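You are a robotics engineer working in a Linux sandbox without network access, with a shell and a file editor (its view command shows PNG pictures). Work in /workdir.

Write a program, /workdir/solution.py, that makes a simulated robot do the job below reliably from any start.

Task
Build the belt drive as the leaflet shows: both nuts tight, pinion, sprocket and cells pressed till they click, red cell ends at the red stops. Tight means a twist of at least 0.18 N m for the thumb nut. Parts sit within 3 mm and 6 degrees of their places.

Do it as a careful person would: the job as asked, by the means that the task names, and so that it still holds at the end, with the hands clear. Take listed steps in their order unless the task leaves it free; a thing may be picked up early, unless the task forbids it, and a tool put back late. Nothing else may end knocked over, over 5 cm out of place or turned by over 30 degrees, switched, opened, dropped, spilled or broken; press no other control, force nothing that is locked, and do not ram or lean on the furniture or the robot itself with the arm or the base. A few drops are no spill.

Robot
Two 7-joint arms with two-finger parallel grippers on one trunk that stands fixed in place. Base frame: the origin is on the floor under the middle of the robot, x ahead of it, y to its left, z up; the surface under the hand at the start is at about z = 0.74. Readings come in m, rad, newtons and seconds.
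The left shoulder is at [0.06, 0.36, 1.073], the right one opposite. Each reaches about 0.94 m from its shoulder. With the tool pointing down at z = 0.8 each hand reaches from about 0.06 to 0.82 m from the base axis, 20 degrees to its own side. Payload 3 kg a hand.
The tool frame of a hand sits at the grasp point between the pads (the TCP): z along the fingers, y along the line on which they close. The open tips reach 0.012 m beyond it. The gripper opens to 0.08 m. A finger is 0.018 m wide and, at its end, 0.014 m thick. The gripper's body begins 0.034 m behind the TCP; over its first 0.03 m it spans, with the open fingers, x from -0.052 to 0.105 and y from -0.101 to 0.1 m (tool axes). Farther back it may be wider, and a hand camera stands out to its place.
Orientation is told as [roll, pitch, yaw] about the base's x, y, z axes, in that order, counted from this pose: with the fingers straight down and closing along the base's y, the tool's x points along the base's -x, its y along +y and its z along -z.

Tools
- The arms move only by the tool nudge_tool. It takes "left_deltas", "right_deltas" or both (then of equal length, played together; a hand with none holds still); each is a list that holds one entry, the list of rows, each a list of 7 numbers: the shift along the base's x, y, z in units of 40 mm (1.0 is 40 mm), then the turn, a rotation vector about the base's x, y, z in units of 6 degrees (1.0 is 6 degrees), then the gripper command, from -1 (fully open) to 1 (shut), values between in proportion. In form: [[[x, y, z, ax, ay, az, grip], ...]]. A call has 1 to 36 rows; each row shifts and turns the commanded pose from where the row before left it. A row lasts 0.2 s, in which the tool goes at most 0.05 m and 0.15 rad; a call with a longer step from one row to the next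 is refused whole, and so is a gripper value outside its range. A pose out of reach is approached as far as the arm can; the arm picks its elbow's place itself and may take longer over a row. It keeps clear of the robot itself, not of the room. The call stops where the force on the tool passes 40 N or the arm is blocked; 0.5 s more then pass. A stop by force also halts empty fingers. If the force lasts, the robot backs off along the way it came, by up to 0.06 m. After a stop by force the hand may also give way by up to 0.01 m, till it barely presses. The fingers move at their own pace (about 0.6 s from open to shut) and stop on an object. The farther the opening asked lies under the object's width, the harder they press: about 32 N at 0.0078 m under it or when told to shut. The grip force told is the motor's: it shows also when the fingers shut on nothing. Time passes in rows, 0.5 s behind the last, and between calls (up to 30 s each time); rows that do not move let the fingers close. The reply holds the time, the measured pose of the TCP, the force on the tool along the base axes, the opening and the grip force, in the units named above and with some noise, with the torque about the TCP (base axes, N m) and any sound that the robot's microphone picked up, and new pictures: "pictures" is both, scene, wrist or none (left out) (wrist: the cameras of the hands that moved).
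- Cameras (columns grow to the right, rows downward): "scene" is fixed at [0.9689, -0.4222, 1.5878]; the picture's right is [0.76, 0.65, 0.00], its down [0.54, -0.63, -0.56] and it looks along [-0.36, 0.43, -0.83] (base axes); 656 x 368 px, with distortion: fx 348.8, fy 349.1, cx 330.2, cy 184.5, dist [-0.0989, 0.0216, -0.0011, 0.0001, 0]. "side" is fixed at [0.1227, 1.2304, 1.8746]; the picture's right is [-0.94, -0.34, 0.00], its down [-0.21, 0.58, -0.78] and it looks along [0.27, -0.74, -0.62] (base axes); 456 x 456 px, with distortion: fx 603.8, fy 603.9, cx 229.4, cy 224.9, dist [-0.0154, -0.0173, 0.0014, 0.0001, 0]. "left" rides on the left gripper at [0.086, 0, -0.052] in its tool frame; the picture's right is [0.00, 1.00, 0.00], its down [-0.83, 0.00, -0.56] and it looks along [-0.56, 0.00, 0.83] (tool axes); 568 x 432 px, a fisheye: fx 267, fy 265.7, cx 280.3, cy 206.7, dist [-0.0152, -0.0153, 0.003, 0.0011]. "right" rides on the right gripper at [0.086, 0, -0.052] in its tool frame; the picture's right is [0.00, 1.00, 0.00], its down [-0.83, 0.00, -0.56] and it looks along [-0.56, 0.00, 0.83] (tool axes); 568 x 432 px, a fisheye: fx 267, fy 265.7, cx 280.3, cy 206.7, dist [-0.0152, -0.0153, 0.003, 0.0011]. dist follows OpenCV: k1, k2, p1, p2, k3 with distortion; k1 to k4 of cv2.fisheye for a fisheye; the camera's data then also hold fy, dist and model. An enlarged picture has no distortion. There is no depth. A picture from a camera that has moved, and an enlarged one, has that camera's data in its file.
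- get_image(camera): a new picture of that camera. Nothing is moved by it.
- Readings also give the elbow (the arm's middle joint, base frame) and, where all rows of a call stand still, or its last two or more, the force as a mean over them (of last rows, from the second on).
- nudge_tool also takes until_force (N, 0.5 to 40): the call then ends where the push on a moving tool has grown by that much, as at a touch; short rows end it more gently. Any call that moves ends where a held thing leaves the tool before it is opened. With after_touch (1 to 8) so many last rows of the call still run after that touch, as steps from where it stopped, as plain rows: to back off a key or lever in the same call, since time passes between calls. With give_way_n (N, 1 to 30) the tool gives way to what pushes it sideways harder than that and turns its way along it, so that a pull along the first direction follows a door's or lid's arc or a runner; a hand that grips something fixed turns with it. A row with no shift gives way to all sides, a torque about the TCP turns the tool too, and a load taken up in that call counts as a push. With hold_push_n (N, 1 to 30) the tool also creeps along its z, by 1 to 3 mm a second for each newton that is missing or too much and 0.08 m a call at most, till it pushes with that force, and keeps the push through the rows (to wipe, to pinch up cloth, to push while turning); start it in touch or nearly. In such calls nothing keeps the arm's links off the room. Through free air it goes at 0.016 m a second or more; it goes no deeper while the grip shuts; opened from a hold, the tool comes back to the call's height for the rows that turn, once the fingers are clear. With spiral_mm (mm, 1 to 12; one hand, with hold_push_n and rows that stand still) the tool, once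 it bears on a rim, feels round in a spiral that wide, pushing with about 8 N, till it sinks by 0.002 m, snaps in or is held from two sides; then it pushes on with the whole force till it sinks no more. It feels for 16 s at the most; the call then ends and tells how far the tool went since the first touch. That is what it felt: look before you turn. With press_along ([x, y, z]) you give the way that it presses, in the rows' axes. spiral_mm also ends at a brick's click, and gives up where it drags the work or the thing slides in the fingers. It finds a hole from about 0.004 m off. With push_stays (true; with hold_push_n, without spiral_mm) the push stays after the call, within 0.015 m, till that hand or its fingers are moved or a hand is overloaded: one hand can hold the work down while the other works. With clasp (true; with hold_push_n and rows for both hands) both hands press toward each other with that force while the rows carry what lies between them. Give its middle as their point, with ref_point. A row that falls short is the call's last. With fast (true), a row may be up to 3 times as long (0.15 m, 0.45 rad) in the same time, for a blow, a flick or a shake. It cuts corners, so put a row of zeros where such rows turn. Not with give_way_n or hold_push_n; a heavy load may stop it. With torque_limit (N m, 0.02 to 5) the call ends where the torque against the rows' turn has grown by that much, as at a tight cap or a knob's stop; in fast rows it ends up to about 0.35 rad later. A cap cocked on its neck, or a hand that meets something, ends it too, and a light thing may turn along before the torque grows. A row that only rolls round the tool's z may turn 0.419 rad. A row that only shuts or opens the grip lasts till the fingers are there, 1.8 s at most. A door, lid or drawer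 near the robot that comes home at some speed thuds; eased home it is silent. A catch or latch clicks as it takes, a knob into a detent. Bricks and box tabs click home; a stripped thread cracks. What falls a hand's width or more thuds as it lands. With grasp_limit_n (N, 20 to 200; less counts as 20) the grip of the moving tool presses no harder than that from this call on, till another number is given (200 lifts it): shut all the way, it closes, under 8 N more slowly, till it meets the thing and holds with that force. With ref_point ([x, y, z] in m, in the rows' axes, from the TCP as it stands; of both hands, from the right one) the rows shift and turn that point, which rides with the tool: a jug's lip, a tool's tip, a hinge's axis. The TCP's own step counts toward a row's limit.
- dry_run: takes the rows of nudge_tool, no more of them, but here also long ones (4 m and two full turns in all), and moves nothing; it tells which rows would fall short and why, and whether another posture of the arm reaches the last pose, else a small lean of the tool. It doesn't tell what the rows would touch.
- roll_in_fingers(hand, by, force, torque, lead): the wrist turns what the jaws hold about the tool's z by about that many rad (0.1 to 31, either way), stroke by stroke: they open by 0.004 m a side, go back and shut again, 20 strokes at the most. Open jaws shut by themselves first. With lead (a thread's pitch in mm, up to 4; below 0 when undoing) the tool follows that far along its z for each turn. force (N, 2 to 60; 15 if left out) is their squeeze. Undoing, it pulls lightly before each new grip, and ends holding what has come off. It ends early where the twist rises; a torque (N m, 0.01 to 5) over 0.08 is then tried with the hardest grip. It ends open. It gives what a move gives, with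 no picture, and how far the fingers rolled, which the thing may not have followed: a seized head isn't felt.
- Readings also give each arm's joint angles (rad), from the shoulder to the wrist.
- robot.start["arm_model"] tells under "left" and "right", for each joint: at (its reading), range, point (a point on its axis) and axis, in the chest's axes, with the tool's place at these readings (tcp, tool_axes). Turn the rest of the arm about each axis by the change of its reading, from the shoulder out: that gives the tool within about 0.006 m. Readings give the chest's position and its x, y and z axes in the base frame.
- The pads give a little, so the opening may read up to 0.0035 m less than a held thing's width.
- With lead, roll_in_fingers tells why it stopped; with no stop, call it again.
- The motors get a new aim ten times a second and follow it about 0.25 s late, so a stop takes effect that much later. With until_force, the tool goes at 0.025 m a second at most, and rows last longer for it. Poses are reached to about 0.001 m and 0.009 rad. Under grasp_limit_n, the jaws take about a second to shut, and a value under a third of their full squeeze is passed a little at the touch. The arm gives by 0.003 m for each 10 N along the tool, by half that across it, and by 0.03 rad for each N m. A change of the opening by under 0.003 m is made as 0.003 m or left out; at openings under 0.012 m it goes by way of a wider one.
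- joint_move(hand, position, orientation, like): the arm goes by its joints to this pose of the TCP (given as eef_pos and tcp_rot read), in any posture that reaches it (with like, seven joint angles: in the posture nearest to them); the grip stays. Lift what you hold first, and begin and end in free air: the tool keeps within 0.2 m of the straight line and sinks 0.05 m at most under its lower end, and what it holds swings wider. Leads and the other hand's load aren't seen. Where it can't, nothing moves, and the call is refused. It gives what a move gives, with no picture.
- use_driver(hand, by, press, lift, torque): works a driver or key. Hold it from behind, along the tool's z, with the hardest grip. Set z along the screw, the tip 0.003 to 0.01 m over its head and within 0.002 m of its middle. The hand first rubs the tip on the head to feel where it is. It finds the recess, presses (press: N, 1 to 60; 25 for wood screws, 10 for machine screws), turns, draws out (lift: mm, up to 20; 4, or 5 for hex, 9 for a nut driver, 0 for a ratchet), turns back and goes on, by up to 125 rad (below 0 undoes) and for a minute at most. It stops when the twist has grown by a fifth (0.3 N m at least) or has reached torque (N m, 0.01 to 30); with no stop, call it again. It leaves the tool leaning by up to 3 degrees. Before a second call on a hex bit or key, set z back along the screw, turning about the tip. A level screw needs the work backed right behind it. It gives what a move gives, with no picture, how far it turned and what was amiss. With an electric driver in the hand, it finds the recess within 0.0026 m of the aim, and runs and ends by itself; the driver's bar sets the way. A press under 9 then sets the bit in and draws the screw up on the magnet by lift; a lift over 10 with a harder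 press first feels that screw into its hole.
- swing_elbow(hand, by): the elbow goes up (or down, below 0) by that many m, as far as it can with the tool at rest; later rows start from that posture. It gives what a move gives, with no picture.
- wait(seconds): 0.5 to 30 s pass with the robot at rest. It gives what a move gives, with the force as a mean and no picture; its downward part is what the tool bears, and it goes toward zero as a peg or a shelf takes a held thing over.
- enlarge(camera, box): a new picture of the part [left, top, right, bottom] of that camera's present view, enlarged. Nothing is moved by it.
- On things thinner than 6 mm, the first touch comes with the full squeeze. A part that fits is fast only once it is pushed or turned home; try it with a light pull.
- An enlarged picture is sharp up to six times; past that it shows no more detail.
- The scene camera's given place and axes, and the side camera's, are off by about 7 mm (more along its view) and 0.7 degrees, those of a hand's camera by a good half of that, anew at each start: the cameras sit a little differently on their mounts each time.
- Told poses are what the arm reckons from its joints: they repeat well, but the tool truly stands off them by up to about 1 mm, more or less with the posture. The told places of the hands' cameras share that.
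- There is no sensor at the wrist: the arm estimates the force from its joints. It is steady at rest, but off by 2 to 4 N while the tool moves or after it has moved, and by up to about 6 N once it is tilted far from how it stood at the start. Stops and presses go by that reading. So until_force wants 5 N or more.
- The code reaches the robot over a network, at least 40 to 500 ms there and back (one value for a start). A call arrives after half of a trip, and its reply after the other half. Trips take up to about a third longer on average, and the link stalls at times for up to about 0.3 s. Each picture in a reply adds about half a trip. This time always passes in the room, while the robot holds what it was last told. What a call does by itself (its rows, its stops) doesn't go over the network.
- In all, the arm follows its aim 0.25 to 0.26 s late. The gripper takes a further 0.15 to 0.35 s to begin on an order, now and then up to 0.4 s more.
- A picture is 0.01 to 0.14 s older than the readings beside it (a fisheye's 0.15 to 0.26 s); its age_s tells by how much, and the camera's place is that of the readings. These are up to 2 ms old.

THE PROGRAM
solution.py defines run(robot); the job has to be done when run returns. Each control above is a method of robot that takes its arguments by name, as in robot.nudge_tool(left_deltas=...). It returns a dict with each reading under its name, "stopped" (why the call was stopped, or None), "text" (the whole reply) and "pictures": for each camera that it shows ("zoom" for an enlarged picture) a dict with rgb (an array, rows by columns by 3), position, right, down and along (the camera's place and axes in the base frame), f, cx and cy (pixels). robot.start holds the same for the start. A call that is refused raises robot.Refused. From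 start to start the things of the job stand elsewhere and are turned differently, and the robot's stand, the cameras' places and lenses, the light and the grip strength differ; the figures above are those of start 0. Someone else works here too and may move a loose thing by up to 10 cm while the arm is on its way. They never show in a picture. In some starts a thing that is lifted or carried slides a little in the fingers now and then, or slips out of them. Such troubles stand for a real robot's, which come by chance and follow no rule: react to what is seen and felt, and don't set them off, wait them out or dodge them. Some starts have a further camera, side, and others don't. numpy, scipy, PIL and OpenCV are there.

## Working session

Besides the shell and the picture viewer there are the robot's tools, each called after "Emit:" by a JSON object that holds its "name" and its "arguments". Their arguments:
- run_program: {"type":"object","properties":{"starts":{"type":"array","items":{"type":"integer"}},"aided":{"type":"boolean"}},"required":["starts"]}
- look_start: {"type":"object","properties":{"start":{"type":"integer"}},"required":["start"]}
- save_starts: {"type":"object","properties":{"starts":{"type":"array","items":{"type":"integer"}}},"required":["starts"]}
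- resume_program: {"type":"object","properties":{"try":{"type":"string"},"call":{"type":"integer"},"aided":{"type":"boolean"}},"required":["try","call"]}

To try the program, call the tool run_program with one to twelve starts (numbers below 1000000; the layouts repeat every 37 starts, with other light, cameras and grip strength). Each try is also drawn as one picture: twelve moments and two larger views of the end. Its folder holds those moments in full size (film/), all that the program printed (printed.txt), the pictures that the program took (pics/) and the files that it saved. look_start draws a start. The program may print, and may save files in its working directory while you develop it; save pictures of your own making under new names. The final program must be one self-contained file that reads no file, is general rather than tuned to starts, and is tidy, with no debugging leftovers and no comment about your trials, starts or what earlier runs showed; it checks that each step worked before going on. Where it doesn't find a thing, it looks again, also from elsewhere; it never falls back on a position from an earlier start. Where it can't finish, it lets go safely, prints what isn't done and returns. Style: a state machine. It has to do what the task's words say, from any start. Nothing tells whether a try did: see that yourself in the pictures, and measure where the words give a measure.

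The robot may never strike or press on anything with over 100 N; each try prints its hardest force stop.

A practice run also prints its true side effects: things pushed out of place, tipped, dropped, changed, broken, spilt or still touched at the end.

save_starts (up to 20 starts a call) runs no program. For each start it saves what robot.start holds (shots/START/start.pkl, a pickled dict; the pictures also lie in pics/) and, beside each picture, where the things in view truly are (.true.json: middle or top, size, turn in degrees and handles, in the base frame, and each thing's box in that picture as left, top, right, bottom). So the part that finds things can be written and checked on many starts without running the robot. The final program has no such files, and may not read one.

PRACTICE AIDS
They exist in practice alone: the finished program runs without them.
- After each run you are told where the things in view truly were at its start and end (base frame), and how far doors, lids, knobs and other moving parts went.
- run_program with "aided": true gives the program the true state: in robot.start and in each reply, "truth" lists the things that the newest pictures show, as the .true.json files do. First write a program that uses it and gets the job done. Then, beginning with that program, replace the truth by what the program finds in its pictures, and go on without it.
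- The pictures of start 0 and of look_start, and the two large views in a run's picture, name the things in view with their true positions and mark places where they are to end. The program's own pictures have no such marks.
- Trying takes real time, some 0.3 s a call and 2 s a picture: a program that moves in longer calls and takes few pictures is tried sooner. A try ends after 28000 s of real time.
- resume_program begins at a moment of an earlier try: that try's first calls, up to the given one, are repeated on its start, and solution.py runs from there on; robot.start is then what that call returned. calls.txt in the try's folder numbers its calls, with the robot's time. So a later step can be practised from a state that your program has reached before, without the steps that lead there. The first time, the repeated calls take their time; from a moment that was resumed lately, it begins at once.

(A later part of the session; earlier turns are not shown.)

```bash
cd /workdir; cat src/50_* src/53_* src/55_*
```

```text
# ---------------------------------------------------------------------------- the robot

POINTING_DOWN = np.diag([-1.0, 1.0, -1.0])
FULL_OPENING = 80


class Trouble(Exception):
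    """Something did not go as planned."""


class OutOfReach(Trouble):
    """The arm's joints did not let it get to a pose."""


def attitude_of(tilt, yaw):
    """The tool's rotation when it is yawed about the vertical and then tilted."""
    return turn(tilt) @ turn(Z * yaw) @ POINTING_DOWN


def wrapped(angle):
    return (angle + math.pi) % math.tau - math.pi


class Link:
    """The line to the robot; it keeps the latest readings and counts the clicks that are heard."""

    def __init__(self, robot):
        self.robot, self.readings, self.clicks = robot, dict(robot.start), 0

    def call(self, control, **arguments):
        try:
            reply = getattr(self.robot, control)(**arguments)
        except self.robot.Refused as refusal:
            raise Trouble(f"{control} was refused: {refusal}") from refusal
        self.readings.update(reply)
        self.clicks += any(line.startswith("heard:") and "snap" in line for line in reply["text"].splitlines())
        return reply


class Arm:
    """One arm with its gripper and hand camera."""
    UPPER_ARM, FOREARM, WRIST_OFFSET, WRIST_HEIGHT = 326.6, 392.8, 88, 207
    LONGEST_STRETCH = 713
    HOME_JOINTS = [0.0, 0.3, 0.0, 1.8, 0.0, 1.1, 0.0]

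    def __init__(self, link, name):
        self.link, self.name, self.side = link, name, 1 if name == "left" else -1
        model = link.readings["arm_model"][name]
        self.shoulder = 1000 * np.add(link.readings["chest position"], model["point"][1])
        self.roll_middle, self.roll_reach = np.mean(model["range"][6]), np.ptp(model["range"][6]) / 2
        self.asked_opening, self.load = FULL_OPENING, None
        self.picture = link.call("get_image", camera=name)["pictures"][name]
        axes = np.transpose([self.picture[axis] for axis in ("right", "down", "along")])
        told = pose(1000 * np.asarray(self.picture["position"]), Rotation.from_matrix(axes).as_matrix())
        self.camera = Camera(inverse(self.pose) @ told, guess_board_colour(self.picture))

    def reading(self, what):
        return np.asarray(self.link.readings[f"{self.name}_{what}"], float)

    @property
    def pose(self):
        rotation = Rotation.from_euler("xyz", self.reading("tcp_rot")).as_matrix() @ POINTING_DOWN
        return pose(1000 * self.reading("eef_pos"), rotation)

    @property
    def opening(self):
        return 1000 * float(self.reading("width"))

    @property
    def twist(self):
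        """How far the upper arm is wound about itself."""
        return abs(self.reading("joint angles")[[0, 2]]).max()

    def view(self, picture=None):
        return View(picture or self.picture, self.camera, self.pose, self.opening, self.load)

    def view_from(self, tool):
        """The camera's field of view as it would be at another pose."""
        return View(self.picture, self.camera, tool, self.asked_opening, self.load)

    def look(self):
        return self.view(self.link.call("get_image", camera=self.name)["pictures"][self.name])

    def look_closely(self, points, border=10):
        """An enlarged picture of some points and a border round them, once the arm has come to rest."""
        self.link.call("wait", seconds=0.5)
        wide = self.view()
        pixels, border = wide.project(points), border * wide.pixels_per_mm(np.mean(points, axis=0))
        half = min(max(np.ptp(pixels, axis=0).max() / 2 + border, 48), 200)
        middle = np.clip((pixels.min(0) + pixels.max(0)) / 2, half, wide.size - half)
        box = [*(middle - half), *(middle + half)]
        return self.view(self.link.call("enlarge", camera=self.name, box=[float(x) for x in box])["pictures"]["zoom"])

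    def posture(self, tools):
        """For tool poses, with the elbow up: the arm's stretch, the wrist's bend and its roll from mid-range."""
        x, y, z = (tools[..., :3, axis] for axis in range(3))
        top = tools[..., :3, 3] - self.WRIST_HEIGHT * z - self.shoulder
        outward = unit(top * (1, 1, 0))
        for _ in range(3):
            wrist = top - self.WRIST_OFFSET * outward
            stretch, line = np.linalg.norm(wrist, axis=-1, keepdims=True), unit(wrist)
            cosine = (self.FOREARM ** 2 + stretch ** 2 - self.UPPER_ARM ** 2) / (2 * self.FOREARM * stretch)
            droop = np.arccos(np.clip(cosine, -1, 1)) + 12 * DEG
            forearm = line * np.cos(droop) + unit(line * line[..., 2:] - Z) * np.sin(droop)
            along = (forearm * z).sum(-1, keepdims=True)
            outward = unit(forearm - along * z)
        roll = self.side * np.arctan2(-(outward * y).sum(-1), -(outward * x).sum(-1))
        return stretch[..., 0], np.arccos(along[..., 0]), wrapped(roll - self.roll_middle)

    def strain(self, tools):
        """How awkward tool poses are for the arm; infinite where it cannot take them."""
        stretch, bend, roll = self.posture(tools)
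        tilt = np.arccos(np.clip(-tools[..., 2, 2], -1, 1))
        excesses = ((stretch - 670) / 40, (stretch - 700) / 8, (abs(roll) / DEG - 90) / 70, (25 - bend / DEG) / 15)
        possible = (stretch < self.LONGEST_STRETCH) & (abs(roll) < self.roll_reach - 10 * DEG) & (tilt < 63 * DEG)
        return np.where(possible, (tilt / (30 * DEG)) ** 2 + sum(np.maximum(e, 0) ** 2 for e in excesses), np.inf)

    def within_reach(self, tool):
        """The pose, drawn toward the shoulder as far as need be."""
        while self.posture(tool)[0] > self.LONGEST_STRETCH - 5:
            tool = shifted(tool, 5 * unit((self.shoulder - tool[:3, 3]) * (1, 1, 0)))
        return tool

    def tilt_and_yaw(self, tool, roll):
        """A pose's tilt, and its yaw counted on in the way that the wrist's roll allows."""
        tilt = swing(-Z, tool[:3, 2])
        level = tilt.T @ tool[:3, :3] @ POINTING_DOWN
        dx, dy, _ = tool[:3, 3] - self.shoulder
        guess = math.atan2(dy, dx) + self.side * roll
        return rotation_vector(tilt), guess + wrapped(math.atan2(level[1, 0], level[0, 0]) - guess)

    def turn_to(self, tool):
        """How far the wrist has to roll to get to a pose."""
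        return abs(self.roll_middle + self.posture(tool)[2] - self.reading("joint angles")[6])

    def route(self, goals, pace=40.0):
        """Poses, one for each row, along straight lines through the goals, easing off at each."""
        poses = [self.pose]
        tilt, yaw = self.tilt_and_yaw(poses[0], self.reading("joint angles")[6])
        for goal in goals:
            start = poses[-1]
            new_tilt, new_yaw = self.tilt_and_yaw(goal, self.roll_middle + self.posture(goal)[2])
            if abs(wrapped(new_yaw - yaw)) < 0.2:
                new_yaw = yaw + wrapped(new_yaw - yaw)
            shift = goal[:3, 3] - start[:3, 3]
            size = max(np.linalg.norm(shift) / pace, (np.linalg.norm(new_tilt - tilt) + abs(new_yaw - yaw)) / 0.14)
            count = math.ceil(size + min(2.0, 6 * size) + 1e-6)
            speeds = np.minimum(np.minimum(np.arange(count) + 1, count - np.arange(count)), 3)
            for share in np.cumsum(speeds) / speeds.sum():
                attitude = attitude_of(tilt + share * (new_tilt - tilt), yaw + share * (new_yaw - yaw))
                poses.append(pose(start[:3, 3] + share * shift, attitude))
            tilt, yaw = new_tilt, new_yaw
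        return poses

    def rows(self, poses):
        grip = 1 - 2 * self.asked_opening / FULL_OPENING
        return [np.r_[(b[:3, 3] - a[:3, 3]) / 40, rotation_vector(b[:3, :3] @ a[:3, :3].T) / (6 * DEG), grip].tolist()
                for a, b in itertools.pairwise(poses)]

    def nudge(self, poses, **options):
        """Moves the tool along the poses; gives the last reply."""
        rows = self.rows(poses)
        for first in range(0, len(rows), 36):
            reply = self.link.call("nudge_tool", **{f"{self.name}_deltas": [rows[first:first + 36]]}, **options)
            if reply["stopped"]:
                break
        return reply

    def miss(self, goal):
        """How far the tool is off a pose, a turn counting by what it does 60 mm away."""
        error = inverse(goal) @ self.pose
        return np.linalg.norm(error[:3, 3]) + 60 * np.linalg.norm(rotation_vector(error[:3, :3]))

    def move(self, *goals, tolerance=2.0, pace=40.0):
        """Moves through free air, and corrects the last pose till it is met."""
        for _ in range(4):
            reply = self.nudge(self.route(goals, pace))
            if reply["stopped"]:
                raise Trouble(f"the {self.name} arm was stopped: {reply['stopped']}")
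            if self.miss(goals[-1]) < tolerance:
                return
            goals = goals[-1:]
        if self.miss(goals[-1]) > 3 * tolerance + 2:
            raise OutOfReach(f"the {self.name} arm did not reach its goal")

    def straighten(self, position):
        """Takes the arm into its plainest posture at a position near by, if it can."""
        with contextlib.suppress(Trouble):
            self.link.call("joint_move", hand=self.name, position=[float(x) for x in position / 1000],
                           orientation=[0.0, 0.0, 0.0], like=self.HOME_JOINTS)

    def feel_towards(self, *goals, pace=5.0):
        """Moves slowly; tells whether something was touched on the way."""
        return bool(self.nudge(self.route(goals, pace), until_force=7)["stopped"])

    def lift(self, height):
        """Rises slowly, and tells whether that went freely; a hand that is held back comes down again."""
        start = self.pose
        stopped = all(self.feel_towards(shifted(start, rise * Z)) for rise in (height, height + 4))
        if stopped or self.reading("force")[2] < -6.5:
            self.feel_towards(start)
            return False
        return True

    def push_down(self, force, *goals, **options):
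        """Presses downward, at rest or on the way to some goals."""
        poses = [self.pose] * 5 + (self.route(goals, pace=3) if goals else [self.pose])
        return self.nudge(poses, hold_push_n=force, press_along=[0, 0, -1], **options)

    def roll(self, angle, pitch, **options):
        """Screws down what is between the fingers, and leaves them open; gives the angle and why it stopped."""
        text = self.link.call("roll_in_fingers", hand=self.name, by=angle, lead=pitch, **options)["text"]
        self.load, self.asked_opening = None, self.opening
        stop = re.search(r"^stopped: (.*)", text, re.MULTILINE)
        return float(re.search(r"fingers rolled: (-?[\d.]+)", text)[1]), stop[1] if stop else ""

    def set_fingers(self, opening):
        self.asked_opening = min(opening, FULL_OPENING)
        self.nudge([self.pose] * 2)


# ---------------------------------------------------------------------------- clearances

MARGINS = (1, 2, 4, 12)
# How wide a berth the fingers and the gripper's body give to things, and the body's berth below.
TIGHT, FAIR, ROOMY = (1, 2, 1), (1, 4, 3), (4, 12, 6)
BODY_POINTS = np.vstack([solid.surface(5) for solid in HAND_BODY])


@functools.lru_cache(maxsize=32)
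def finger_points(opening):
    points = np.vstack([solid.surface(2.5) for solid in fingers(opening)])
    return points[(points[:, 2] > -9) | (abs(points[:, 1]) > opening / 2 + 13)]


@functools.lru_cache(maxsize=48)
def stamp(shape, place):
    """The corner of a thing's footprint and its heights there, widened by each of the margins."""
    place = np.frombuffer(place).reshape(4, 4)
    points, teeth = apply(place, shape.points), max(solid.teeth for solid in shape.solids)
    low, high = points.min(0).astype(int) - MARGINS[-1] - 3, points.max(0).astype(int) + MARGINS[-1] + 3
    cells, sky = grid(np.arange(low[0], high[0]), np.arange(low[1], high[1]), [low[2]]), 1e5
    eye = (low + high) / 2 * (1, 1, 0) + (sky + low[2]) * Z
    shares = shape.entries(apply(inverse(place), eye), apply(inverse(place), cells.reshape(-1, 3)), -0.3 - teeth).min(0)
    heights = (low[2] + sky * (1 - np.minimum(shares, 1.005)) - 0.3 - teeth).reshape(cells.shape[:2]).astype(np.float32)
    return low[:2], np.array([cv2.dilate(heights, cv2.getStructuringElement(cv2.MORPH_ELLIPSE, (2 * margin + 1,) * 2))
                              for margin in MARGINS])


class Relief:
    """The height of everything on the table, for keeping the hand clear of it."""
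    CORNER, SIZE = np.array([150, -750]), np.array([1000, 1500])

    def __init__(self, things, table):
        self.heights = np.full((len(MARGINS), *self.SIZE), table, np.float32)
        for thing in things:
            corner, heights = stamp(thing.shape, thing.pose.tobytes())
            (i, j), (a, b) = np.maximum(corner - self.CORNER, 0), np.maximum(self.CORNER - corner, 0)
            area = self.heights[:, i:i + heights.shape[1] - a, j:j + heights.shape[2] - b]
            np.maximum(area, heights[:, a:a + area.shape[1], b:b + area.shape[2]], out=area)

    def gaps(self, frames, points, margin):
        """For each frame, how far points that are fixed in it could sink before they touch something."""
        frames = frames.astype(np.float32)
        placed = frames[:, :3, :3] @ points.T.astype(np.float32) + frames[:, :3, 3:]
        i, j = (np.clip(placed[:, k] - self.CORNER[k] + 0.5, 0, self.SIZE[k] - 1).astype(np.int32) for k in (0, 1))
        return (placed[:, 2] - self.heights[MARGINS.index(margin)][i, j]).min(1)

    def clearance(self, tools, opening, berth):
        """How far the hand could sink from each pose."""
        return np.minimum(self.gaps(tools, finger_points(round(opening)), berth[0]) - 0.6,
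                          self.gaps(tools, BODY_POINTS, berth[1]) - berth[2])


# ---------------------------------------------------------------------------- the bench

KIT = [BRIDGE, *GEARS.values(), SPROCKET, MOTOR, CELL, CELL, NUT, NUT, *BUSHES.values(), PINION]
PLATE_HEIGHT = 740 - TABLE_Z


def least_score(kind):
    """Steel mirrors what is round it, so less is asked of the motor's looks."""
    return 0.42 if kind is MOTOR else 0.5


def convincing(kind, sighting):
    return sighting.score > least_score(kind)


def confirming(kind, sighting):
    """Less is asked of a part that was just put there, and least of a white one on the white plate."""
    return sighting.score > (0.18 if kind.colour == "white" else 0.3)


def nearest_views(views, point, others, count=3):
    """The pictures that show a point and its surroundings best."""
    around = point + 15 * np.array([Z, Z + X, Z - X, Z + Y, Z - Y])
    return sorted(views, key=lambda view: -view.sees(around, others).mean() ** 2 * view.pixels_per_mm(point))[:count]


def rough_plate(views):
    """Where the plate stands, judged by the work board under it."""
    steps = np.arange(-650, 650, Overview.SPACING)
    patches = Overview(views, grid(steps + 700, steps, [PLATE_HEIGHT + BOARD_Z])).patches("board")
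    for patch in patches[:1]:
        middle, sides, angle = cv2.minAreaRect(patch[:, :2].astype(np.float32))
        yaw = wrapped(2 * (angle + 90 * (sides[0] > sides[1])) * DEG) / 2
        if np.allclose(sorted(sides), (np.ptp(BOARD_X), np.ptp(BOARD_Y)), atol=45):
            return pose((*middle, PLATE_HEIGHT), turn(Z * yaw)) @ pose((-np.mean(BOARD_X), 0, 0))
    return None


def calibrate(camera, plate, views):
    """Learns from close pictures of the plate how a camera really sits; gives the plate's fit."""
    shifts = grid(ticks(-30, 30, 3), ticks(-30, 30, 3), [0]).reshape(-1, 3)
    plate = best_places(PLATE, [plate @ pose(rotation=turn(Z * yaw * DEG)) for yaw in (-3, 0, 3)], shifts, views, ())[0]
    for _ in range(4):
        fit = fit_edges(PLATE, plate, views, (10, 10, 0, 0, 0, 0.05), (8, 8, 6, 4, 3, 2, 1, 0.7, 0.7),
                        mount_doubt=(4, 4, 4, 0.01, 0.01, 0.01), spacing=3)
        camera.mount, plate = camera.mount @ fit.correction, fit.pose
        if np.linalg.norm(fit.correction[:3, 3]) < 0.2:
            break
    return fit


class Bench:
    """What is known of the work place."""

    def __init__(self, plate):
        self.plate, self.furniture, self.parts, self.surveyed = plate, [], [], False
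        self.refuted = []

    @property
    def table(self):
        return self.plate[2, 3] + TABLE_Z

    def screens(self, but=None):
        """The things that may hide a part."""
        parts = [part for part in self.parts if part is not but]
        return [Thing(PLATE, self.plate), Thing(BOARD, self.plate), *self.furniture, *parts]

    def relief(self, but=None):
        return Relief(self.screens(but) + [Thing(shape, self.plate) for shape in FITTINGS], self.table)

    def put_down(self, part, place):
        """Notes a part's place, set onto what lies close under it."""
        part.pose = place
        lowest = part.points[part.points[:, 2] < part.points[:, 2].min() + 1]
        gaps = self.relief(but=part).gaps(np.array([pose(point) for point in lowest]), np.zeros((1, 3)), 1)
        part.pose = shifted(place, -min(gaps[abs(gaps) < 4.5], default=0.0) * Z)
        if part not in self.parts:
            self.parts.append(part)

    def floor(self, points):
        """The height of the table, the board or the plate under some points."""
        local = apply(inverse(self.plate), points)[..., :2]
        level = np.full(local.shape[:-1], float(TABLE_Z))
        for slab in (BOARD.solids[0], PLATE.solids[0]):
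            low, high = slab.bounds
            level[((local > low[:2] + 1) & (local < high[:2] - 1)).all(-1)] = high[2]
        return level + self.plate[2, 3]

    def open_side(self, point):
        """The level direction from a point that leads toward the plate and away from the nearest furniture."""
        way = unit((self.plate[:3, 3] - point) * (1, 1, 0))
        if self.furniture:
            offsets = (point - np.vstack([thing.points for thing in self.furniture])) * (1, 1, 0)
            way += unit(offsets[np.linalg.norm(offsets, axis=1).argmin()])
        return unit(way)

    def learn_colour(self, camera, views):
        points = apply(self.plate, grid(ticks(*BOARD_X, 15), ticks(*BOARD_Y, 15), [BOARD_Z]).reshape(-1, 3))
        colours = [sample(view.rgb, view.project(points)[None])[0][view.sees(points, self.screens())] for view in views]
        camera.board_colour = np.median(np.vstack(colours), axis=0)

    def find_furniture(self, views):
        """Finds the leaflet behind the board and the basket beside it, if they are there."""
        shifts = grid(ticks(-20, 20, 5), ticks(-30, 30, 6), [0]).reshape(-1, 3)
        leaning = [turn(Z * yaw * DEG) @ turn(Y * LEAFLET_LEAN) for yaw in range(-15, 16, 6)]
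        leaflets = [pose((x, y, LEAFLET_Z), lean) for x in (190, 230, 270) for y in range(-300, 301, 60)
                    for lean in leaning]
        baskets = [pose((x, side * y, TABLE_Z)) for x in range(-120, 201, 40) for y in (490, 550) for side in (-1, 1)]
        for shape, whole, places in ((LEAFLET, LEAFLET, leaflets), (BASKET_RIM, BASKET, baskets)):
            place = best_places(shape, [self.plate @ place for place in places], shifts, views, ())[0]
            for _ in range(4):
                starts = [shifted(turned_about(apply(place, shape.middle), turn(Z * yaw * DEG)) @ place, nudge * Y)
                          for yaw, nudge in itertools.product((0, -2, 2), (0, -7, 7))]
                fits = [fit_edges(shape, start, views, (8, 8, 0, 0, 0, 0.05), (6, 4, 2, 1), spacing=10)
                        for start in starts]
                place = max(fits, key=lambda fit: fit.support).pose
            if looks(shape, place, np.zeros((1, 3)), views, ())[0] > 0.2:
                self.furniture.append(Thing(whole, place))

    def implausibility(self, kind, place, shifts=np.zeros((1, 3))):
        """What speaks against a place: that the part sinks into the floor, or stands on its head."""
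        points = apply(place, kind.shape.points)
        lowest = points[np.argsort(points[:, 2])[::len(points) // 24][:8]] + shifts[:, None]
        sunk = (self.floor(lowest) - lowest[..., 2]).max(1)
        on_its_head = place[2, 2] < -0.6 and kind is not CELL and not kind.reversible
        return 0.03 * np.maximum(sunk - 2.5, 0) + 0.08 * on_its_head

    def search(self, kind, spot, views, but=None, radius=9):
        """Looks for a part that rests, in any attitude, on or round a spot."""
        others, steps = self.screens(but), ticks(-radius, radius, 3)
        shifts = grid(steps, steps, (-9, -4.5, 0, 8)).reshape(-1, 3)
        places = [resting(kind, attitude, spot) for attitude in attitudes(kind)]
        starts = best_places(kind.shape, places, shifts, views, others, lambda p: self.implausibility(kind, p, shifts))
        sightings = [settle(kind, start, views, others) for start in starts[:3]]
        for sighting in sightings:
            sighting.score -= self.implausibility(kind, sighting.pose)[0]
        return max(sightings, key=lambda sighting: sighting.score)

    def find_again(self, part, views):
        """Looks closely for a part at and round its last known place."""
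        others = self.screens(but=part)
        kept = settle(part.kind, part.pose, views, others)
        if kept.score < 0.8:
            spot = apply(part.pose, part.kind.badge.middle)
            spot[2] = max(self.floor(spot), part.points[:, 2].min() - 4)
            found = self.search(part.kind, spot, views, but=part)
            kept = found if found.score > kept.score + 0.02 else kept
        return levelled(part.kind, settle(part.kind, kept.pose, views, others, 1.5), views, others)

    def measure_seat(self, step, views):
        """Where a step's seat is for the arm that took these pictures, in its present posture."""
        fit = fit_edges(PLATE, self.plate, views, (1.5, 1.5, 0, 0, 0, 0.006), (3, 2, 1, 0.7, 0.7), self.parts)
        plate = fit.pose if fit.support > 0.25 else self.plate
        seat = plate @ step.seat
        for carrier in [part for part in self.parts if part.kind is step.carrier]:
            start = plate @ inverse(self.plate) @ carrier.pose
            others = self.screens(but=carrier)
            fit = fit_edges(carrier.shape, start, views, (0.5, 0.5, 0, 0, 0, 0), (1.5, 1, 0.6), others)
            seat = shifted(seat, fit.pose[:3, 3] - start[:3, 3])
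        return seat

    def find_on_seat(self, step, seat, views):
        """Looks for a part on its seat, or caught above it."""
        kind, others = step.kind, self.screens()
        seated = settle(kind, seat, views, others, 1.5, may_lean=False)
        above = best_places(kind.shape, [shifted(seat, z * Z) for z in ticks(0, step.guide + 2, 3)], np.zeros((1, 3)),
                            views, others)
        caught = max((settle(kind, start, views, others, 3.0) for start in above[:2]), key=lambda found: found.score)
        return caught if caught.score > seated.score + 0.06 else seated

    def free_floor(self, points):
        """Which points of the floor lie neither under the furniture nor at a known part."""
        free = np.ones(points.shape[:-1], bool)
        for thing in self.furniture + self.parts:
            hull = cv2.convexHull(thing.points[:, :2].astype(np.float32))[:, 0]
            normals = unit(np.roll(hull, -1, 0) - hull)[:, ::-1] * (1, -1)
            distance = (points[..., :2] @ normals.T - (hull * normals).sum(1)).max(-1)
            free &= distance > (0 if thing in self.furniture else 4)
        return free

    def missing(self):
        kinds = list(KIT)
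        for part in self.parts:
            kinds.remove(part.kind)
        return kinds

    def best_sighting(self, kind, patches, views, level=0.0):
        """The best sighting of a part among patches of its colour, at some level above the floor."""
        best = Sighting(None, 0.0)
        for patch in patches[:12]:
            if best.score < 0.78 and kind.may_cover(len(patch) * Overview.SPACING ** 2):
                spot = np.array([*patch.mean(0)[:2], self.floor(patch.mean(0)) + level])
                radius = np.clip(np.ptp(patch, axis=0).max() / 2 - kind.badge.reach + 6, 9, 18)
                sighting = self.search(kind, spot, nearest_views(views, spot, self.screens()), radius=radius)
                middle = apply(sighting.pose, kind.shape.middle)
                if not level and not self.free_floor(apply(sighting.pose, kind.badge.middle[None])).all():
                    sighting.score -= 0.15
                if any(part.kind is kind and np.linalg.norm(middle - part.middle) < 15 for part in self.refuted):
                    sighting.score = min(sighting.score, least_score(kind) + 0.01)
                if all(np.linalg.norm(middle - part.middle) > 9 for part in self.parts):
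                    best = max(best, sighting, key=lambda found: found.score)
        return best

    def find_parts(self, views, on_plate=False):
        """Looks in the pictures for all parts whose place is not known, the large and plain ones first."""
        steps = np.arange(-480, 480, Overview.SPACING)
        floor = apply(self.plate, grid(steps[abs(steps) < 340], steps, [0]))
        floor[..., 2] = self.floor(floor)
        overview = Overview(views, floor, (5, 13, 24, 31), self.screens())
        allowed = on_plate | (overview.floor[..., 2] < self.plate[2, 3] - 1)
        for kind in self.missing():
            patches = overview.patches(kind.colour, allowed & self.free_floor(overview.floor))
            best = self.best_sighting(kind, patches, views)
            if convincing(kind, best):
                self.put_down(Part(kind.shape, best.pose, kind), best.pose)

    def find_on_top(self, kind, views):
        """Looks for a part that has fallen onto the drive."""
        sightings, steps = [], np.arange(-124, 125, Overview.SPACING)
        for level in (1, 15, 30, 45, 60):
            overview = Overview(views, apply(self.plate, grid(steps, steps, [level])), (5, 13), self.screens())
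            sightings.append(self.best_sighting(kind, overview.patches(kind.colour), views, level))
        best = max(sightings, key=lambda found: found.score)
        if convincing(kind, best):
            self.put_down(Part(kind.shape, best.pose, kind), best.pose)
```

```bash
cd /workdir; cat src/60_* src/65_*
```

```text
# ------------------------------------------------------------------------------ planning

SPARE_OPENING, BACK_OFF = 8, 20
STAGING_COST, PUSHING_COST = 12, 20
SPINS = np.array([pose(rotation=turn(Z * angle * DEG)) for angle in np.arange(0, 360, 7.5)])


@dataclass(frozen=True, eq=False)
class Grasp:
    """The tool's pose in the part's frame, the width between the pads, and the lean in degrees.

    The lean is infinite for a part that is held by its ends.  With a skew, the closing pads
    first turn the lying part by that much about the vertical.
    """
    tool: np.ndarray
    width: float
    lean: float
    cost: float = 0.0
    skew: float = 0.0

    @property
    def opening(self):
        if math.isinf(self.lean):
            return self.width + SPARE_OPENING + 2 * bool(self.skew)
        return (self.width + 18 * abs(math.sin(self.skew))) / math.cos(self.skew) + SPARE_OPENING

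    def fits(self, opening):
        """Whether shut fingers stand as far apart as they do on the part."""
        return -4 < opening - self.width < 3


def pinch(contact, attitude):
    return pose(contact, attitude @ POINTING_DOWN) @ pose(-PAD_CENTRE * Z)


def dip(lean, room):
    """How far leaning fingers are drawn back, so that their corners clear what lies under them."""
    return max(0.0, (12 - PAD_CENTRE) * abs(math.cos(lean * DEG)) + 9 * abs(math.sin(lean * DEG)) - room + 1.5)


def bridge_grasps():
    for y, yaw, lean, roll in itertools.product((0, 47, -47, 88, -88), (90, -90), range(-50, 51, 10), (0, 6, -6)):
        attitude = turn(Y * roll * DEG) @ turn(Z * yaw * DEG) @ turn(Y * lean * DEG)
        contact = (0, y, BRIDGE.heights[0] + dip(lean, 7))
        yield Grasp(pinch(contact, attitude), BRIDGE.width, lean, (y / 70) ** 2 + abs(roll) / 4)


def standing_grasps(kind, upright):
    most = 30 if kind.disc else 170
    for (rank, height), lean, back in itertools.product(enumerate(kind.heights), range(-most, most + 1, 10), (0, 3.5)):
        if upright or kind.reversible:
            contact = height + max(back, dip(lean, height - kind.disc))
        else:
            contact = height - max(back, dip(lean, kind.length - height))
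        yield Grasp(pinch(contact * Z, turn(Y * lean * DEG)), kind.width, lean, 0.5 * rank + 2 * back)


def lying_grasps(kind):
    slender = kind.length > 2 * kind.width
    skews = (0, 20, -20, 32, -32, 40, -40, 48, -48) if slender else (0,)
    leans = (*range(-170, 171, 10), 45, -45, 135, -135)
    for (rank, height), lean, back, skew in itertools.product(enumerate(kind.heights), leans, (0, 2.5), skews):
        if not (skew and (back or abs(height - kind.length / 2) > 1)):
            contact = (np.sign(lean) * max(back, dip(lean - 90, kind.width / 2)), 0, height)
            cost = 0.5 * rank + back + abs(skew) / 8
            yield Grasp(pinch(contact, turn(Y * lean * DEG)), kind.width, lean, cost, skew * DEG)
    if slender:
        slants = ((0, 0), (4, 0), (-4, 0), (0, 14), (0, -14), (0, 26), (0, -26))
        for back, (aside, skew), yaw in itertools.product((3, 6), slants, (90, -90)):
            tool = pinch((back, aside, kind.length / 2), turn(Y * 90 * DEG) @ turn(Z * yaw * DEG))
            yield Grasp(tool, kind.length, math.inf, (back + abs(aside)) / 2 + abs(skew) / 6, skew * DEG)


def grasps(kind, place):
    if kind is BRIDGE:
        return bridge_grasps()
    return standing_grasps(kind, place[2, 2] > 0) if abs(place[2, 2]) > 0.75 else lying_grasps(kind)


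def same_places(kind, place, flips=False):
    """All frames in which a part looks as it does at this place, the first with its y level."""
    if kind is BRIDGE:
        return place[None]
    up = place[2, :3]
    frames = place @ pose(rotation=turn(Z * math.atan2(up[1], up[0]) * (abs(up[2]) < 0.9999))) @ SPINS
    if flips and kind.reversible:
        return np.concatenate([frames, frames @ pose(kind.length * Z, turn(X * math.pi))])
    return frames


def backed_off(tools, distance=BACK_OFF):
    return tools @ pose(-distance * Z)


def near(tools, tool, distance, angle):
    return ((np.linalg.norm(tools[..., :3, 3] - tool[:3, 3], axis=-1) < distance)
            & ((tools[..., :3, :3] * tool[:3, :3]).sum((-1, -2)) > 1 + 2 * math.cos(angle)))


def avoidance(poses, spoiled):
    """The cost of being near poses that were already tried in vain."""
    return sum(8.0 * near(poses, tried, 8, 20 * DEG) for tried in spoiled)


@dataclass
class Choice:
    """A pose of the tool, how far above it the hand has to stop, and what it costs."""
    tool: np.ndarray = None
    lift: float = 0.0
    cost: float = math.inf


def choose(arm, relief, tools, grasp, costs=0.0, drop=0.0):
    """The best of some tool poses at which the fingers can close or open on a part, and back off."""
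    def needed_lift(some, berth):
        return np.max([np.zeros(len(some)), -relief.clearance(some, grasp.opening, berth),
                       -relief.clearance(some, grasp.width, berth),
                       -relief.clearance(backed_off(some), grasp.opening, berth)], axis=0)

    costs = costs + arm.strain(tools)
    order = np.argsort(costs)[:np.isfinite(costs).sum()]
    order = order[relief.gaps(tools[order], finger_points(round(grasp.opening)), TIGHT[0]) > -drop]
    best = Choice()
    for batch in map(list, itertools.batched(order, 8)):
        if costs[batch[0]] >= best.cost:
            break
        for berth, extra in ((TIGHT, 5.0), (FAIR, 1.5), (ROOMY, 0.0)):
            lift = needed_lift(tools[batch], berth)
            cost = np.where(lift > drop, np.inf, costs[batch] + extra + lift / 30)
            index = cost.argmin()
            if cost[index] < best.cost:
                best = Choice(tools[batch[index]], float(lift[index]), float(cost[index]))
            if np.isinf(cost[index]):
                break
    return best


def choose_seat(arm, relief, step, seat, grasp):
    """How the hand can bring a part that it holds like this to its seat."""
    if abs(grasp.lean) > step.lean + 2 or (step.kind is NUT and math.hypot(*grasp.tool[:2, 3]) > 1.5):
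        return Choice()
    tools = same_places(step.kind, shifted(seat, step.rest * Z)) @ grasp.tool
    costs = 1.0 * ~near(tools, arm.pose, math.inf, 5 * DEG) if arm.load else 0.0
    return choose(arm, relief, tools, replace(grasp, skew=0), costs, step.drop)


def free_spots(arm, bench, relief):
    """A few clear, flat spots near the arm for setting a part down."""
    spots = apply(bench.plate, grid(np.arange(-240, 80, 20), arm.side * np.arange(0, 330, 20), [0]).reshape(-1, 3))
    spots[:, 2] = bench.floor(spots)
    spots = spots[np.argsort(np.linalg.norm(spots - apply(bench.plate, (-110, 170 * arm.side, 0)), axis=1))]
    disc, chosen = np.c_[28 * sunflower(60), np.zeros(60)], []
    for spot in spots:
        clear = relief.gaps(pose(spot)[None], disc, 12)[0] > -1 and np.ptp(bench.floor(spot + 1.4 * disc)) < 1
        if clear and all(np.linalg.norm(spot - other) > 70 for other in chosen):
            chosen.append(spot)
    return chosen[:3]


def choose_stage(arm, relief, kind, spots, grasp, slant=0.0):
    """How the hand can set a part down to take it anew: so that it will right itself, or else lying.

    With a slant, one side of the part comes down first.
    """
    tilts = [] if kind is CELL else [(0, 0)]
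    if kind not in (CELL, BRIDGE):
        tipping = math.atan2(kind.shape.solids[0].radius, kind.length / 2)
        tilts += [(share * tipping, 4 * abs(share)) for share in (0.3, -0.3, 0.55, -0.55)]
    if kind is not BRIDGE:
        tilts += [(side * 90 * DEG, 3 if kind is CELL else 3 + STAGING_COST) for side in (-1, 1)]
    places, costs = [], []
    for spot, (tilt, cost) in itertools.product(spots, tilts):
        attitude = turn(Y * (tilt + slant))
        offsets = (kind.shape.points - kind.shape.middle) @ attitude.T
        place = pose(-offsets[:, 2].min() * Z, attitude) @ pose(-kind.shape.middle)
        places.append(pose(spot) @ SPINS[::3] @ place)
        costs += [cost] * len(SPINS[::3])
    if not places:
        return Choice()
    tools = np.concatenate(places) @ grasp.tool
    return choose(arm, relief, tools, replace(grasp, skew=0), np.array(costs), drop=4.0 if slant else 1.0)


@dataclass
class Plan:
    part: Part = None
    arm: Arm = None
    grasp: Grasp = Grasp(None, 0, 0)
    pick: np.ndarray = None
    cost: float = math.inf
    push: np.ndarray = None


def plan_pick(arms, bench, part, step, spoiled=()):
    """The best way to pick a part up: for its seat if that can be done, else for setting it down anew."""
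    relief, frames, best = bench.relief(but=part), same_places(part.kind, part.pose, flips=True), Plan(part)
    for arm in arms:
        spots, here = free_spots(arm, bench, relief), arm.pose
        far_side = 1.5 * (arm.side * apply(inverse(bench.plate), part.middle)[1] < -20)
        for grasp in sorted(grasps(part.kind, part.pose), key=lambda grasp: grasp.cost + abs(grasp.lean) / 100):
            if grasp.cost + far_side >= best.cost:
                continue
            tools = turned_about(part.middle, turn(Z * grasp.skew)) @ frames @ grasp.tool
            costs = grasp.cost + far_side + 1.0 * ~near(tools, here, 110, 10 * DEG) + avoidance(tools, spoiled)
            if (costs + arm.strain(tools)).min() >= best.cost:
                continue
            pick = choose(arm, relief, tools, grasp, costs)
            if pick.cost >= best.cost:
                continue
            cost = pick.cost + choose_seat(arm, relief, step, bench.plate @ step.seat, grasp).cost
            if pick.cost + STAGING_COST < min(cost, best.cost):
                cost = min(cost, pick.cost + STAGING_COST + choose_stage(arm, relief, part.kind, spots, grasp).cost)
            if cost < best.cost:
                best = Plan(part, arm, grasp, pick.tool, cost)
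    return best


@functools.cache
def pushing_poses(opening):
    """Poses for a push along x, with the toe of a finger (of both, if shut) at the origin; and their costs."""
    tools, costs, tips = [], [], finger_points(opening)
    rolls = range(-45, 46, 3) if opening else range(-21, 22, 3)
    for yaw, lean, roll in itertools.product(range(0, 360, 10), range(-40, 41, 8), rolls):
        attitude = turn(Z * yaw * DEG) @ turn(X * roll * DEG) @ turn(Y * lean * DEG) @ POINTING_DOWN
        for pusher in [tips[side * tips[:, 1] > 0] for side in (-1, 1) if side * roll < 7] if opening else [tips]:
            points = pusher @ attitude.T
            toe = points[points[:, 2] < points[:, 2].min() + 6]
            tools.append(pose(-np.array([toe[:, 0].max(), toe[:, 1].mean(), toe[:, 2].min()]), attitude))
            costs.append(3 * abs(math.sin(2 * yaw * DEG)) + 8 * max(0, -attitude[0, 2]) + 40 / (np.ptp(toe[:, 1]) + 1))
    return np.array(tools), np.array(costs)


def pushing_frame(part, way):
    """A frame under a part's middle with its x along the way of a push."""
    return pose((*part.middle[:2], part.points[:, 2].min() + 1), turn(Z * math.atan2(way[1], way[0])))


def pushes(arm, part, frame, relief):
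    """The ways in which a finger can come down behind a part, the best first: cost, tool and opening."""
    alone, found = Relief([part], -math.inf), []
    breadth = np.ptp(apply(inverse(frame), part.points)[:, 1])
    asides = (0, 9, -9, 18, -18) if breadth > 35 and abs(part.pose[2, 2]) < 0.5 else (0,)
    for opening in (0, FULL_OPENING):
        poses, costs = pushing_poses(opening)
        inside = shifted(frame, 35 * unit(arm.shoulder - frame[:3, 3]))
        poses, costs = (some[arm.strain(inside @ poses) < 10] for some in (poses, costs))
        for aside, behind in itertools.product(asides, (8, 14, 22, 30)):
            tools = frame @ pose((-behind, aside, 0)) @ poses
            total = costs + arm.strain(tools) + behind / 20 + abs(aside) / 8
            best = np.argsort(total)[:(total < 30).sum()]
            best = best[relief.gaps(tools[best], BODY_POINTS[::50], FAIR[1]) > -8][:200]
            tools, total = tools[best], total[best]
            tools[:, 2, 3] += 1 - relief.clearance(tools, opening, FAIR)
            bites = -alone.gaps(pose(behind * frame[:3, 0]) @ tools, finger_points(opening), 1)
            found += [(cost + max(10 - bite, 0), tool, opening)
                      for cost, tool, bite in zip(total, tools, bites) if bite > 3]
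    return sorted(found, key=lambda option: option[0])


def pushing_ways(bench, part):
    """Directions for a push, each with its cost: along the bench's edges, and by the axis of a lying part."""
    lying = abs(part.pose[2, 2]) < 0.5
    heading = unit(part.pose[:3, 2] * (1, 1, 0)) if lying else bench.plate[:3, 0]
    ways = [(turn(Z * eighth * 45 * DEG) @ heading, 2.0 * lying * (eighth % 2)) for eighth in range(8)]
    edges = [turn(Z * quarter * 90 * DEG) @ bench.plate[:3, 0] for quarter in range(4)]
    return ways + [(edge, 1.0) for edge in edges if max(edge @ way for way, _ in ways) < math.cos(6 * DEG)]


def plan_push(arms, bench, part, step, spoiled):
    """The best way to push a cramped part to where it can be taken, or at least toward the open."""
    everything, others, best = bench.relief(), bench.relief(but=part), Plan(part)
    start, middle, core = part.pose, part.middle, 0.75 * part.shape.points + 0.25 * part.shape.middle
    for (way, extra), arm in itertools.product(pushing_ways(bench, part), arms):
        frame, inward = pushing_frame(part, way), bench.open_side(middle) @ way
        if inward < -0.5 or others.gaps(shifted(start, 6 * way)[None], core, 1)[0] < -1.5:
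            continue
        options = pushes(arm, part, frame, everything)
        for distance in (6, 15, 35, 60):
            strokes = np.array([pose(shift * way) for shift in ticks(5, distance + 5, 6)])
            while options and (np.isinf(arm.strain(strokes[-1] @ options[0][1]))
                               or others.clearance(strokes @ options[0][1], options[0][2], FAIR).min() < 0):
                options.pop(0)
            if not options or others.gaps(strokes[:-1] @ start, core, 1).min() < -1.5:
                break
            cost, tool, opening = options[0]
            cost = PUSHING_COST + cost / 2 + extra + 3 * (distance < 10) + avoidance(frame, spoiled)
            cost += (0.35 - inward) * distance / 20
            after = math.inf
            if cost < best.cost and bench.floor(middle + (distance + 8) * way) == bench.floor(middle):
                part.pose = shifted(start, distance * way)
                after = plan_pick(arms, bench, part, step).cost
                part.pose = start
            cost += min(after, 36) / 3 + (20 if inward < 0.35 and after > PUSHING_COST + 10 * inward else 0)
            if cost < best.cost:
                best = Plan(part, arm, Grasp(None, opening, 0), tool, cost, strokes[-1, :3, 3])
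    return best


def vantage(arm, origin, x, y, height, pitch, yaw):
    """A pose over a point; the right hand's is the mirror image of the left hand's."""
    return pose((origin[0] + x, origin[1] + arm.side * y, height), attitude_of(Y * pitch * DEG, arm.side * yaw * DEG))


class Pilot:
    """Takes the hands over the bench without touching anything."""

    def __init__(self, arms, bench):
        self.arms, self.bench = arms, bench

    def headroom(self, arm, tools):
        """How far the hand and its load could sink from the worst of some poses."""
        relief, tools = self.bench.relief(), np.array(tools)
        openings = ticks(*sorted((arm.opening, arm.asked_opening)), 30)
        gaps = [relief.clearance(tools, opening, ROOMY) for opening in openings]
        if arm.load:
            gaps.append(relief.gaps(tools @ arm.load.pose, arm.load.shape.points, ROOMY[0]))
        return np.min(gaps)

    def hover(self, arm, tool):
        """The pose, raised till the hand and its load are well clear of everything."""
        return shifted(tool, max(0, 5 - self.headroom(arm, [tool])) * Z)

    def fly(self, arm, goal, tolerance=2.0):
        """Up, across and down to a pose in free air."""
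        def raised(tool, level):
            return shifted(tool, max(0, level - tool[2, 3]) * Z)

        start = arm.pose
        level = min(start[2, 3], goal[2, 3])
        if not near(start, goal, 90, 20 * DEG):
            level = max(level, self.bench.plate[2, 3] + 80)
        across = [shifted(tool, (level - tool[2, 3]) * Z) for tool in arm.route([goal], pace=15)]
        level += max(0, 4 - self.headroom(arm, across))
        corners = [raised(tool, level) for tool in (start, goal) if tool[2, 3] < level - 0.5]
        arm.move(*corners, goal, tolerance=tolerance)

    def reach(self, arm, goal, tolerance):
        """Flies to a pose; an arm whose joints get to their ends on the way is lifted and straightened first."""
        try:
            self.fly(arm, goal, tolerance)
        except OutOfReach:
            for _ in range(4):
                rise = max(0, self.bench.plate[2, 3] + 230 - arm.pose[2, 3])
                arm.nudge(arm.route([shifted(arm.pose, rise * Z)], pace=20))
            if arm.pose[2, 3] > self.bench.plate[2, 3] + 170:
                arm.straighten(arm.within_reach(pose(arm.pose[:3, 3], POINTING_DOWN))[:3, 3])
            self.fly(arm, goal, tolerance)

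    def park(self, arm):
        """Takes a hand out of the way, to a place high above the board's end."""
        home = pose((680, self.bench.plate[1, 3] + 430 * arm.side, 1000), POINTING_DOWN)
        if arm.miss(home) > 30:
            self.reach(arm, home, tolerance=20)
        if arm.twist > 0.4:
            arm.straighten(home[:3, 3])

    def travel(self, arm, goal, tolerance=2.0):
        for other in self.arms:
            if other is not arm or arm.twist > 1.8:
                self.park(other)
        self.reach(arm, goal, tolerance)

    def approach(self, arm, *goals):
        """Comes down on the first goal from above and feels its way on; tells whether it touched something."""
        self.travel(arm, self.hover(arm, goals[0]), tolerance=0.8)
        return arm.feel_towards(*goals)

    def parallel_vantages(self, arm, tool):
        """Pairs of poses with the same attitude to measure from: one off to a side, and one at the pose given."""
        def awkwardness(option):
            return option[2, 3] / 20 + min(arm.strain(option), 50)

        sideways, main = unit(tool[:3, 1] * (1, 1, 0)), self.hover(arm, tool)
        options = [self.hover(arm, arm.within_reach(shifted(tool, 20 * Z + side * 55 * sideways))) for side in (-1, 1)]
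        return [[option, main] for option in sorted(options, key=awkwardness)]

    def crossed_vantages(self, arm, thing):
        """Pairs of upright poses over a thing that are a quarter turn apart, the least turn from here first."""
        over = pose((*thing.middle[:2], thing.points[:, 2].max() + 30))
        tools = [self.hover(arm, arm.within_reach(tool)) for tool in over @ SPINS[::6] @ pose(rotation=POINTING_DOWN)]
        pairs = [sorted((tool, tools[index - 2]), key=arm.turn_to) for index, tool in enumerate(tools)]
        return sorted(pairs, key=lambda pair: arm.turn_to(pair[1]))

    def clearest_views(self, arm, pairs, thing):
        """Close pictures of a thing from that pair of poses which shows it best, an earlier pair for choice."""
        def flaw(tool):
            seen = arm.view_from(tool).sees(thing.points, self.bench.screens(but=thing)).mean()
            return max(0.0, 0.95 - seen) + min(arm.strain(tool), 100) / 100

        flaws = [0.02 * rank + sum(map(flaw, pair)) for rank, pair in enumerate(pairs)]
        return self.close_views(arm, pairs[np.argmin(flaws)], thing.points)

    def close_views(self, arm, vantages, points):
        views = []
        for vantage in vantages:
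            self.travel(arm, vantage)
            views.append(arm.look_closely(points))
        return views

    def views_round(self, arm, origin, places):
        """Wide pictures from some places round a point, with the fingers open."""
        arm.asked_opening, views = FULL_OPENING, []
        for place in places:
            self.travel(arm, self.hover(arm, arm.within_reach(vantage(arm, origin, *place))), tolerance=8)
            views.append(arm.look())
        return views
```

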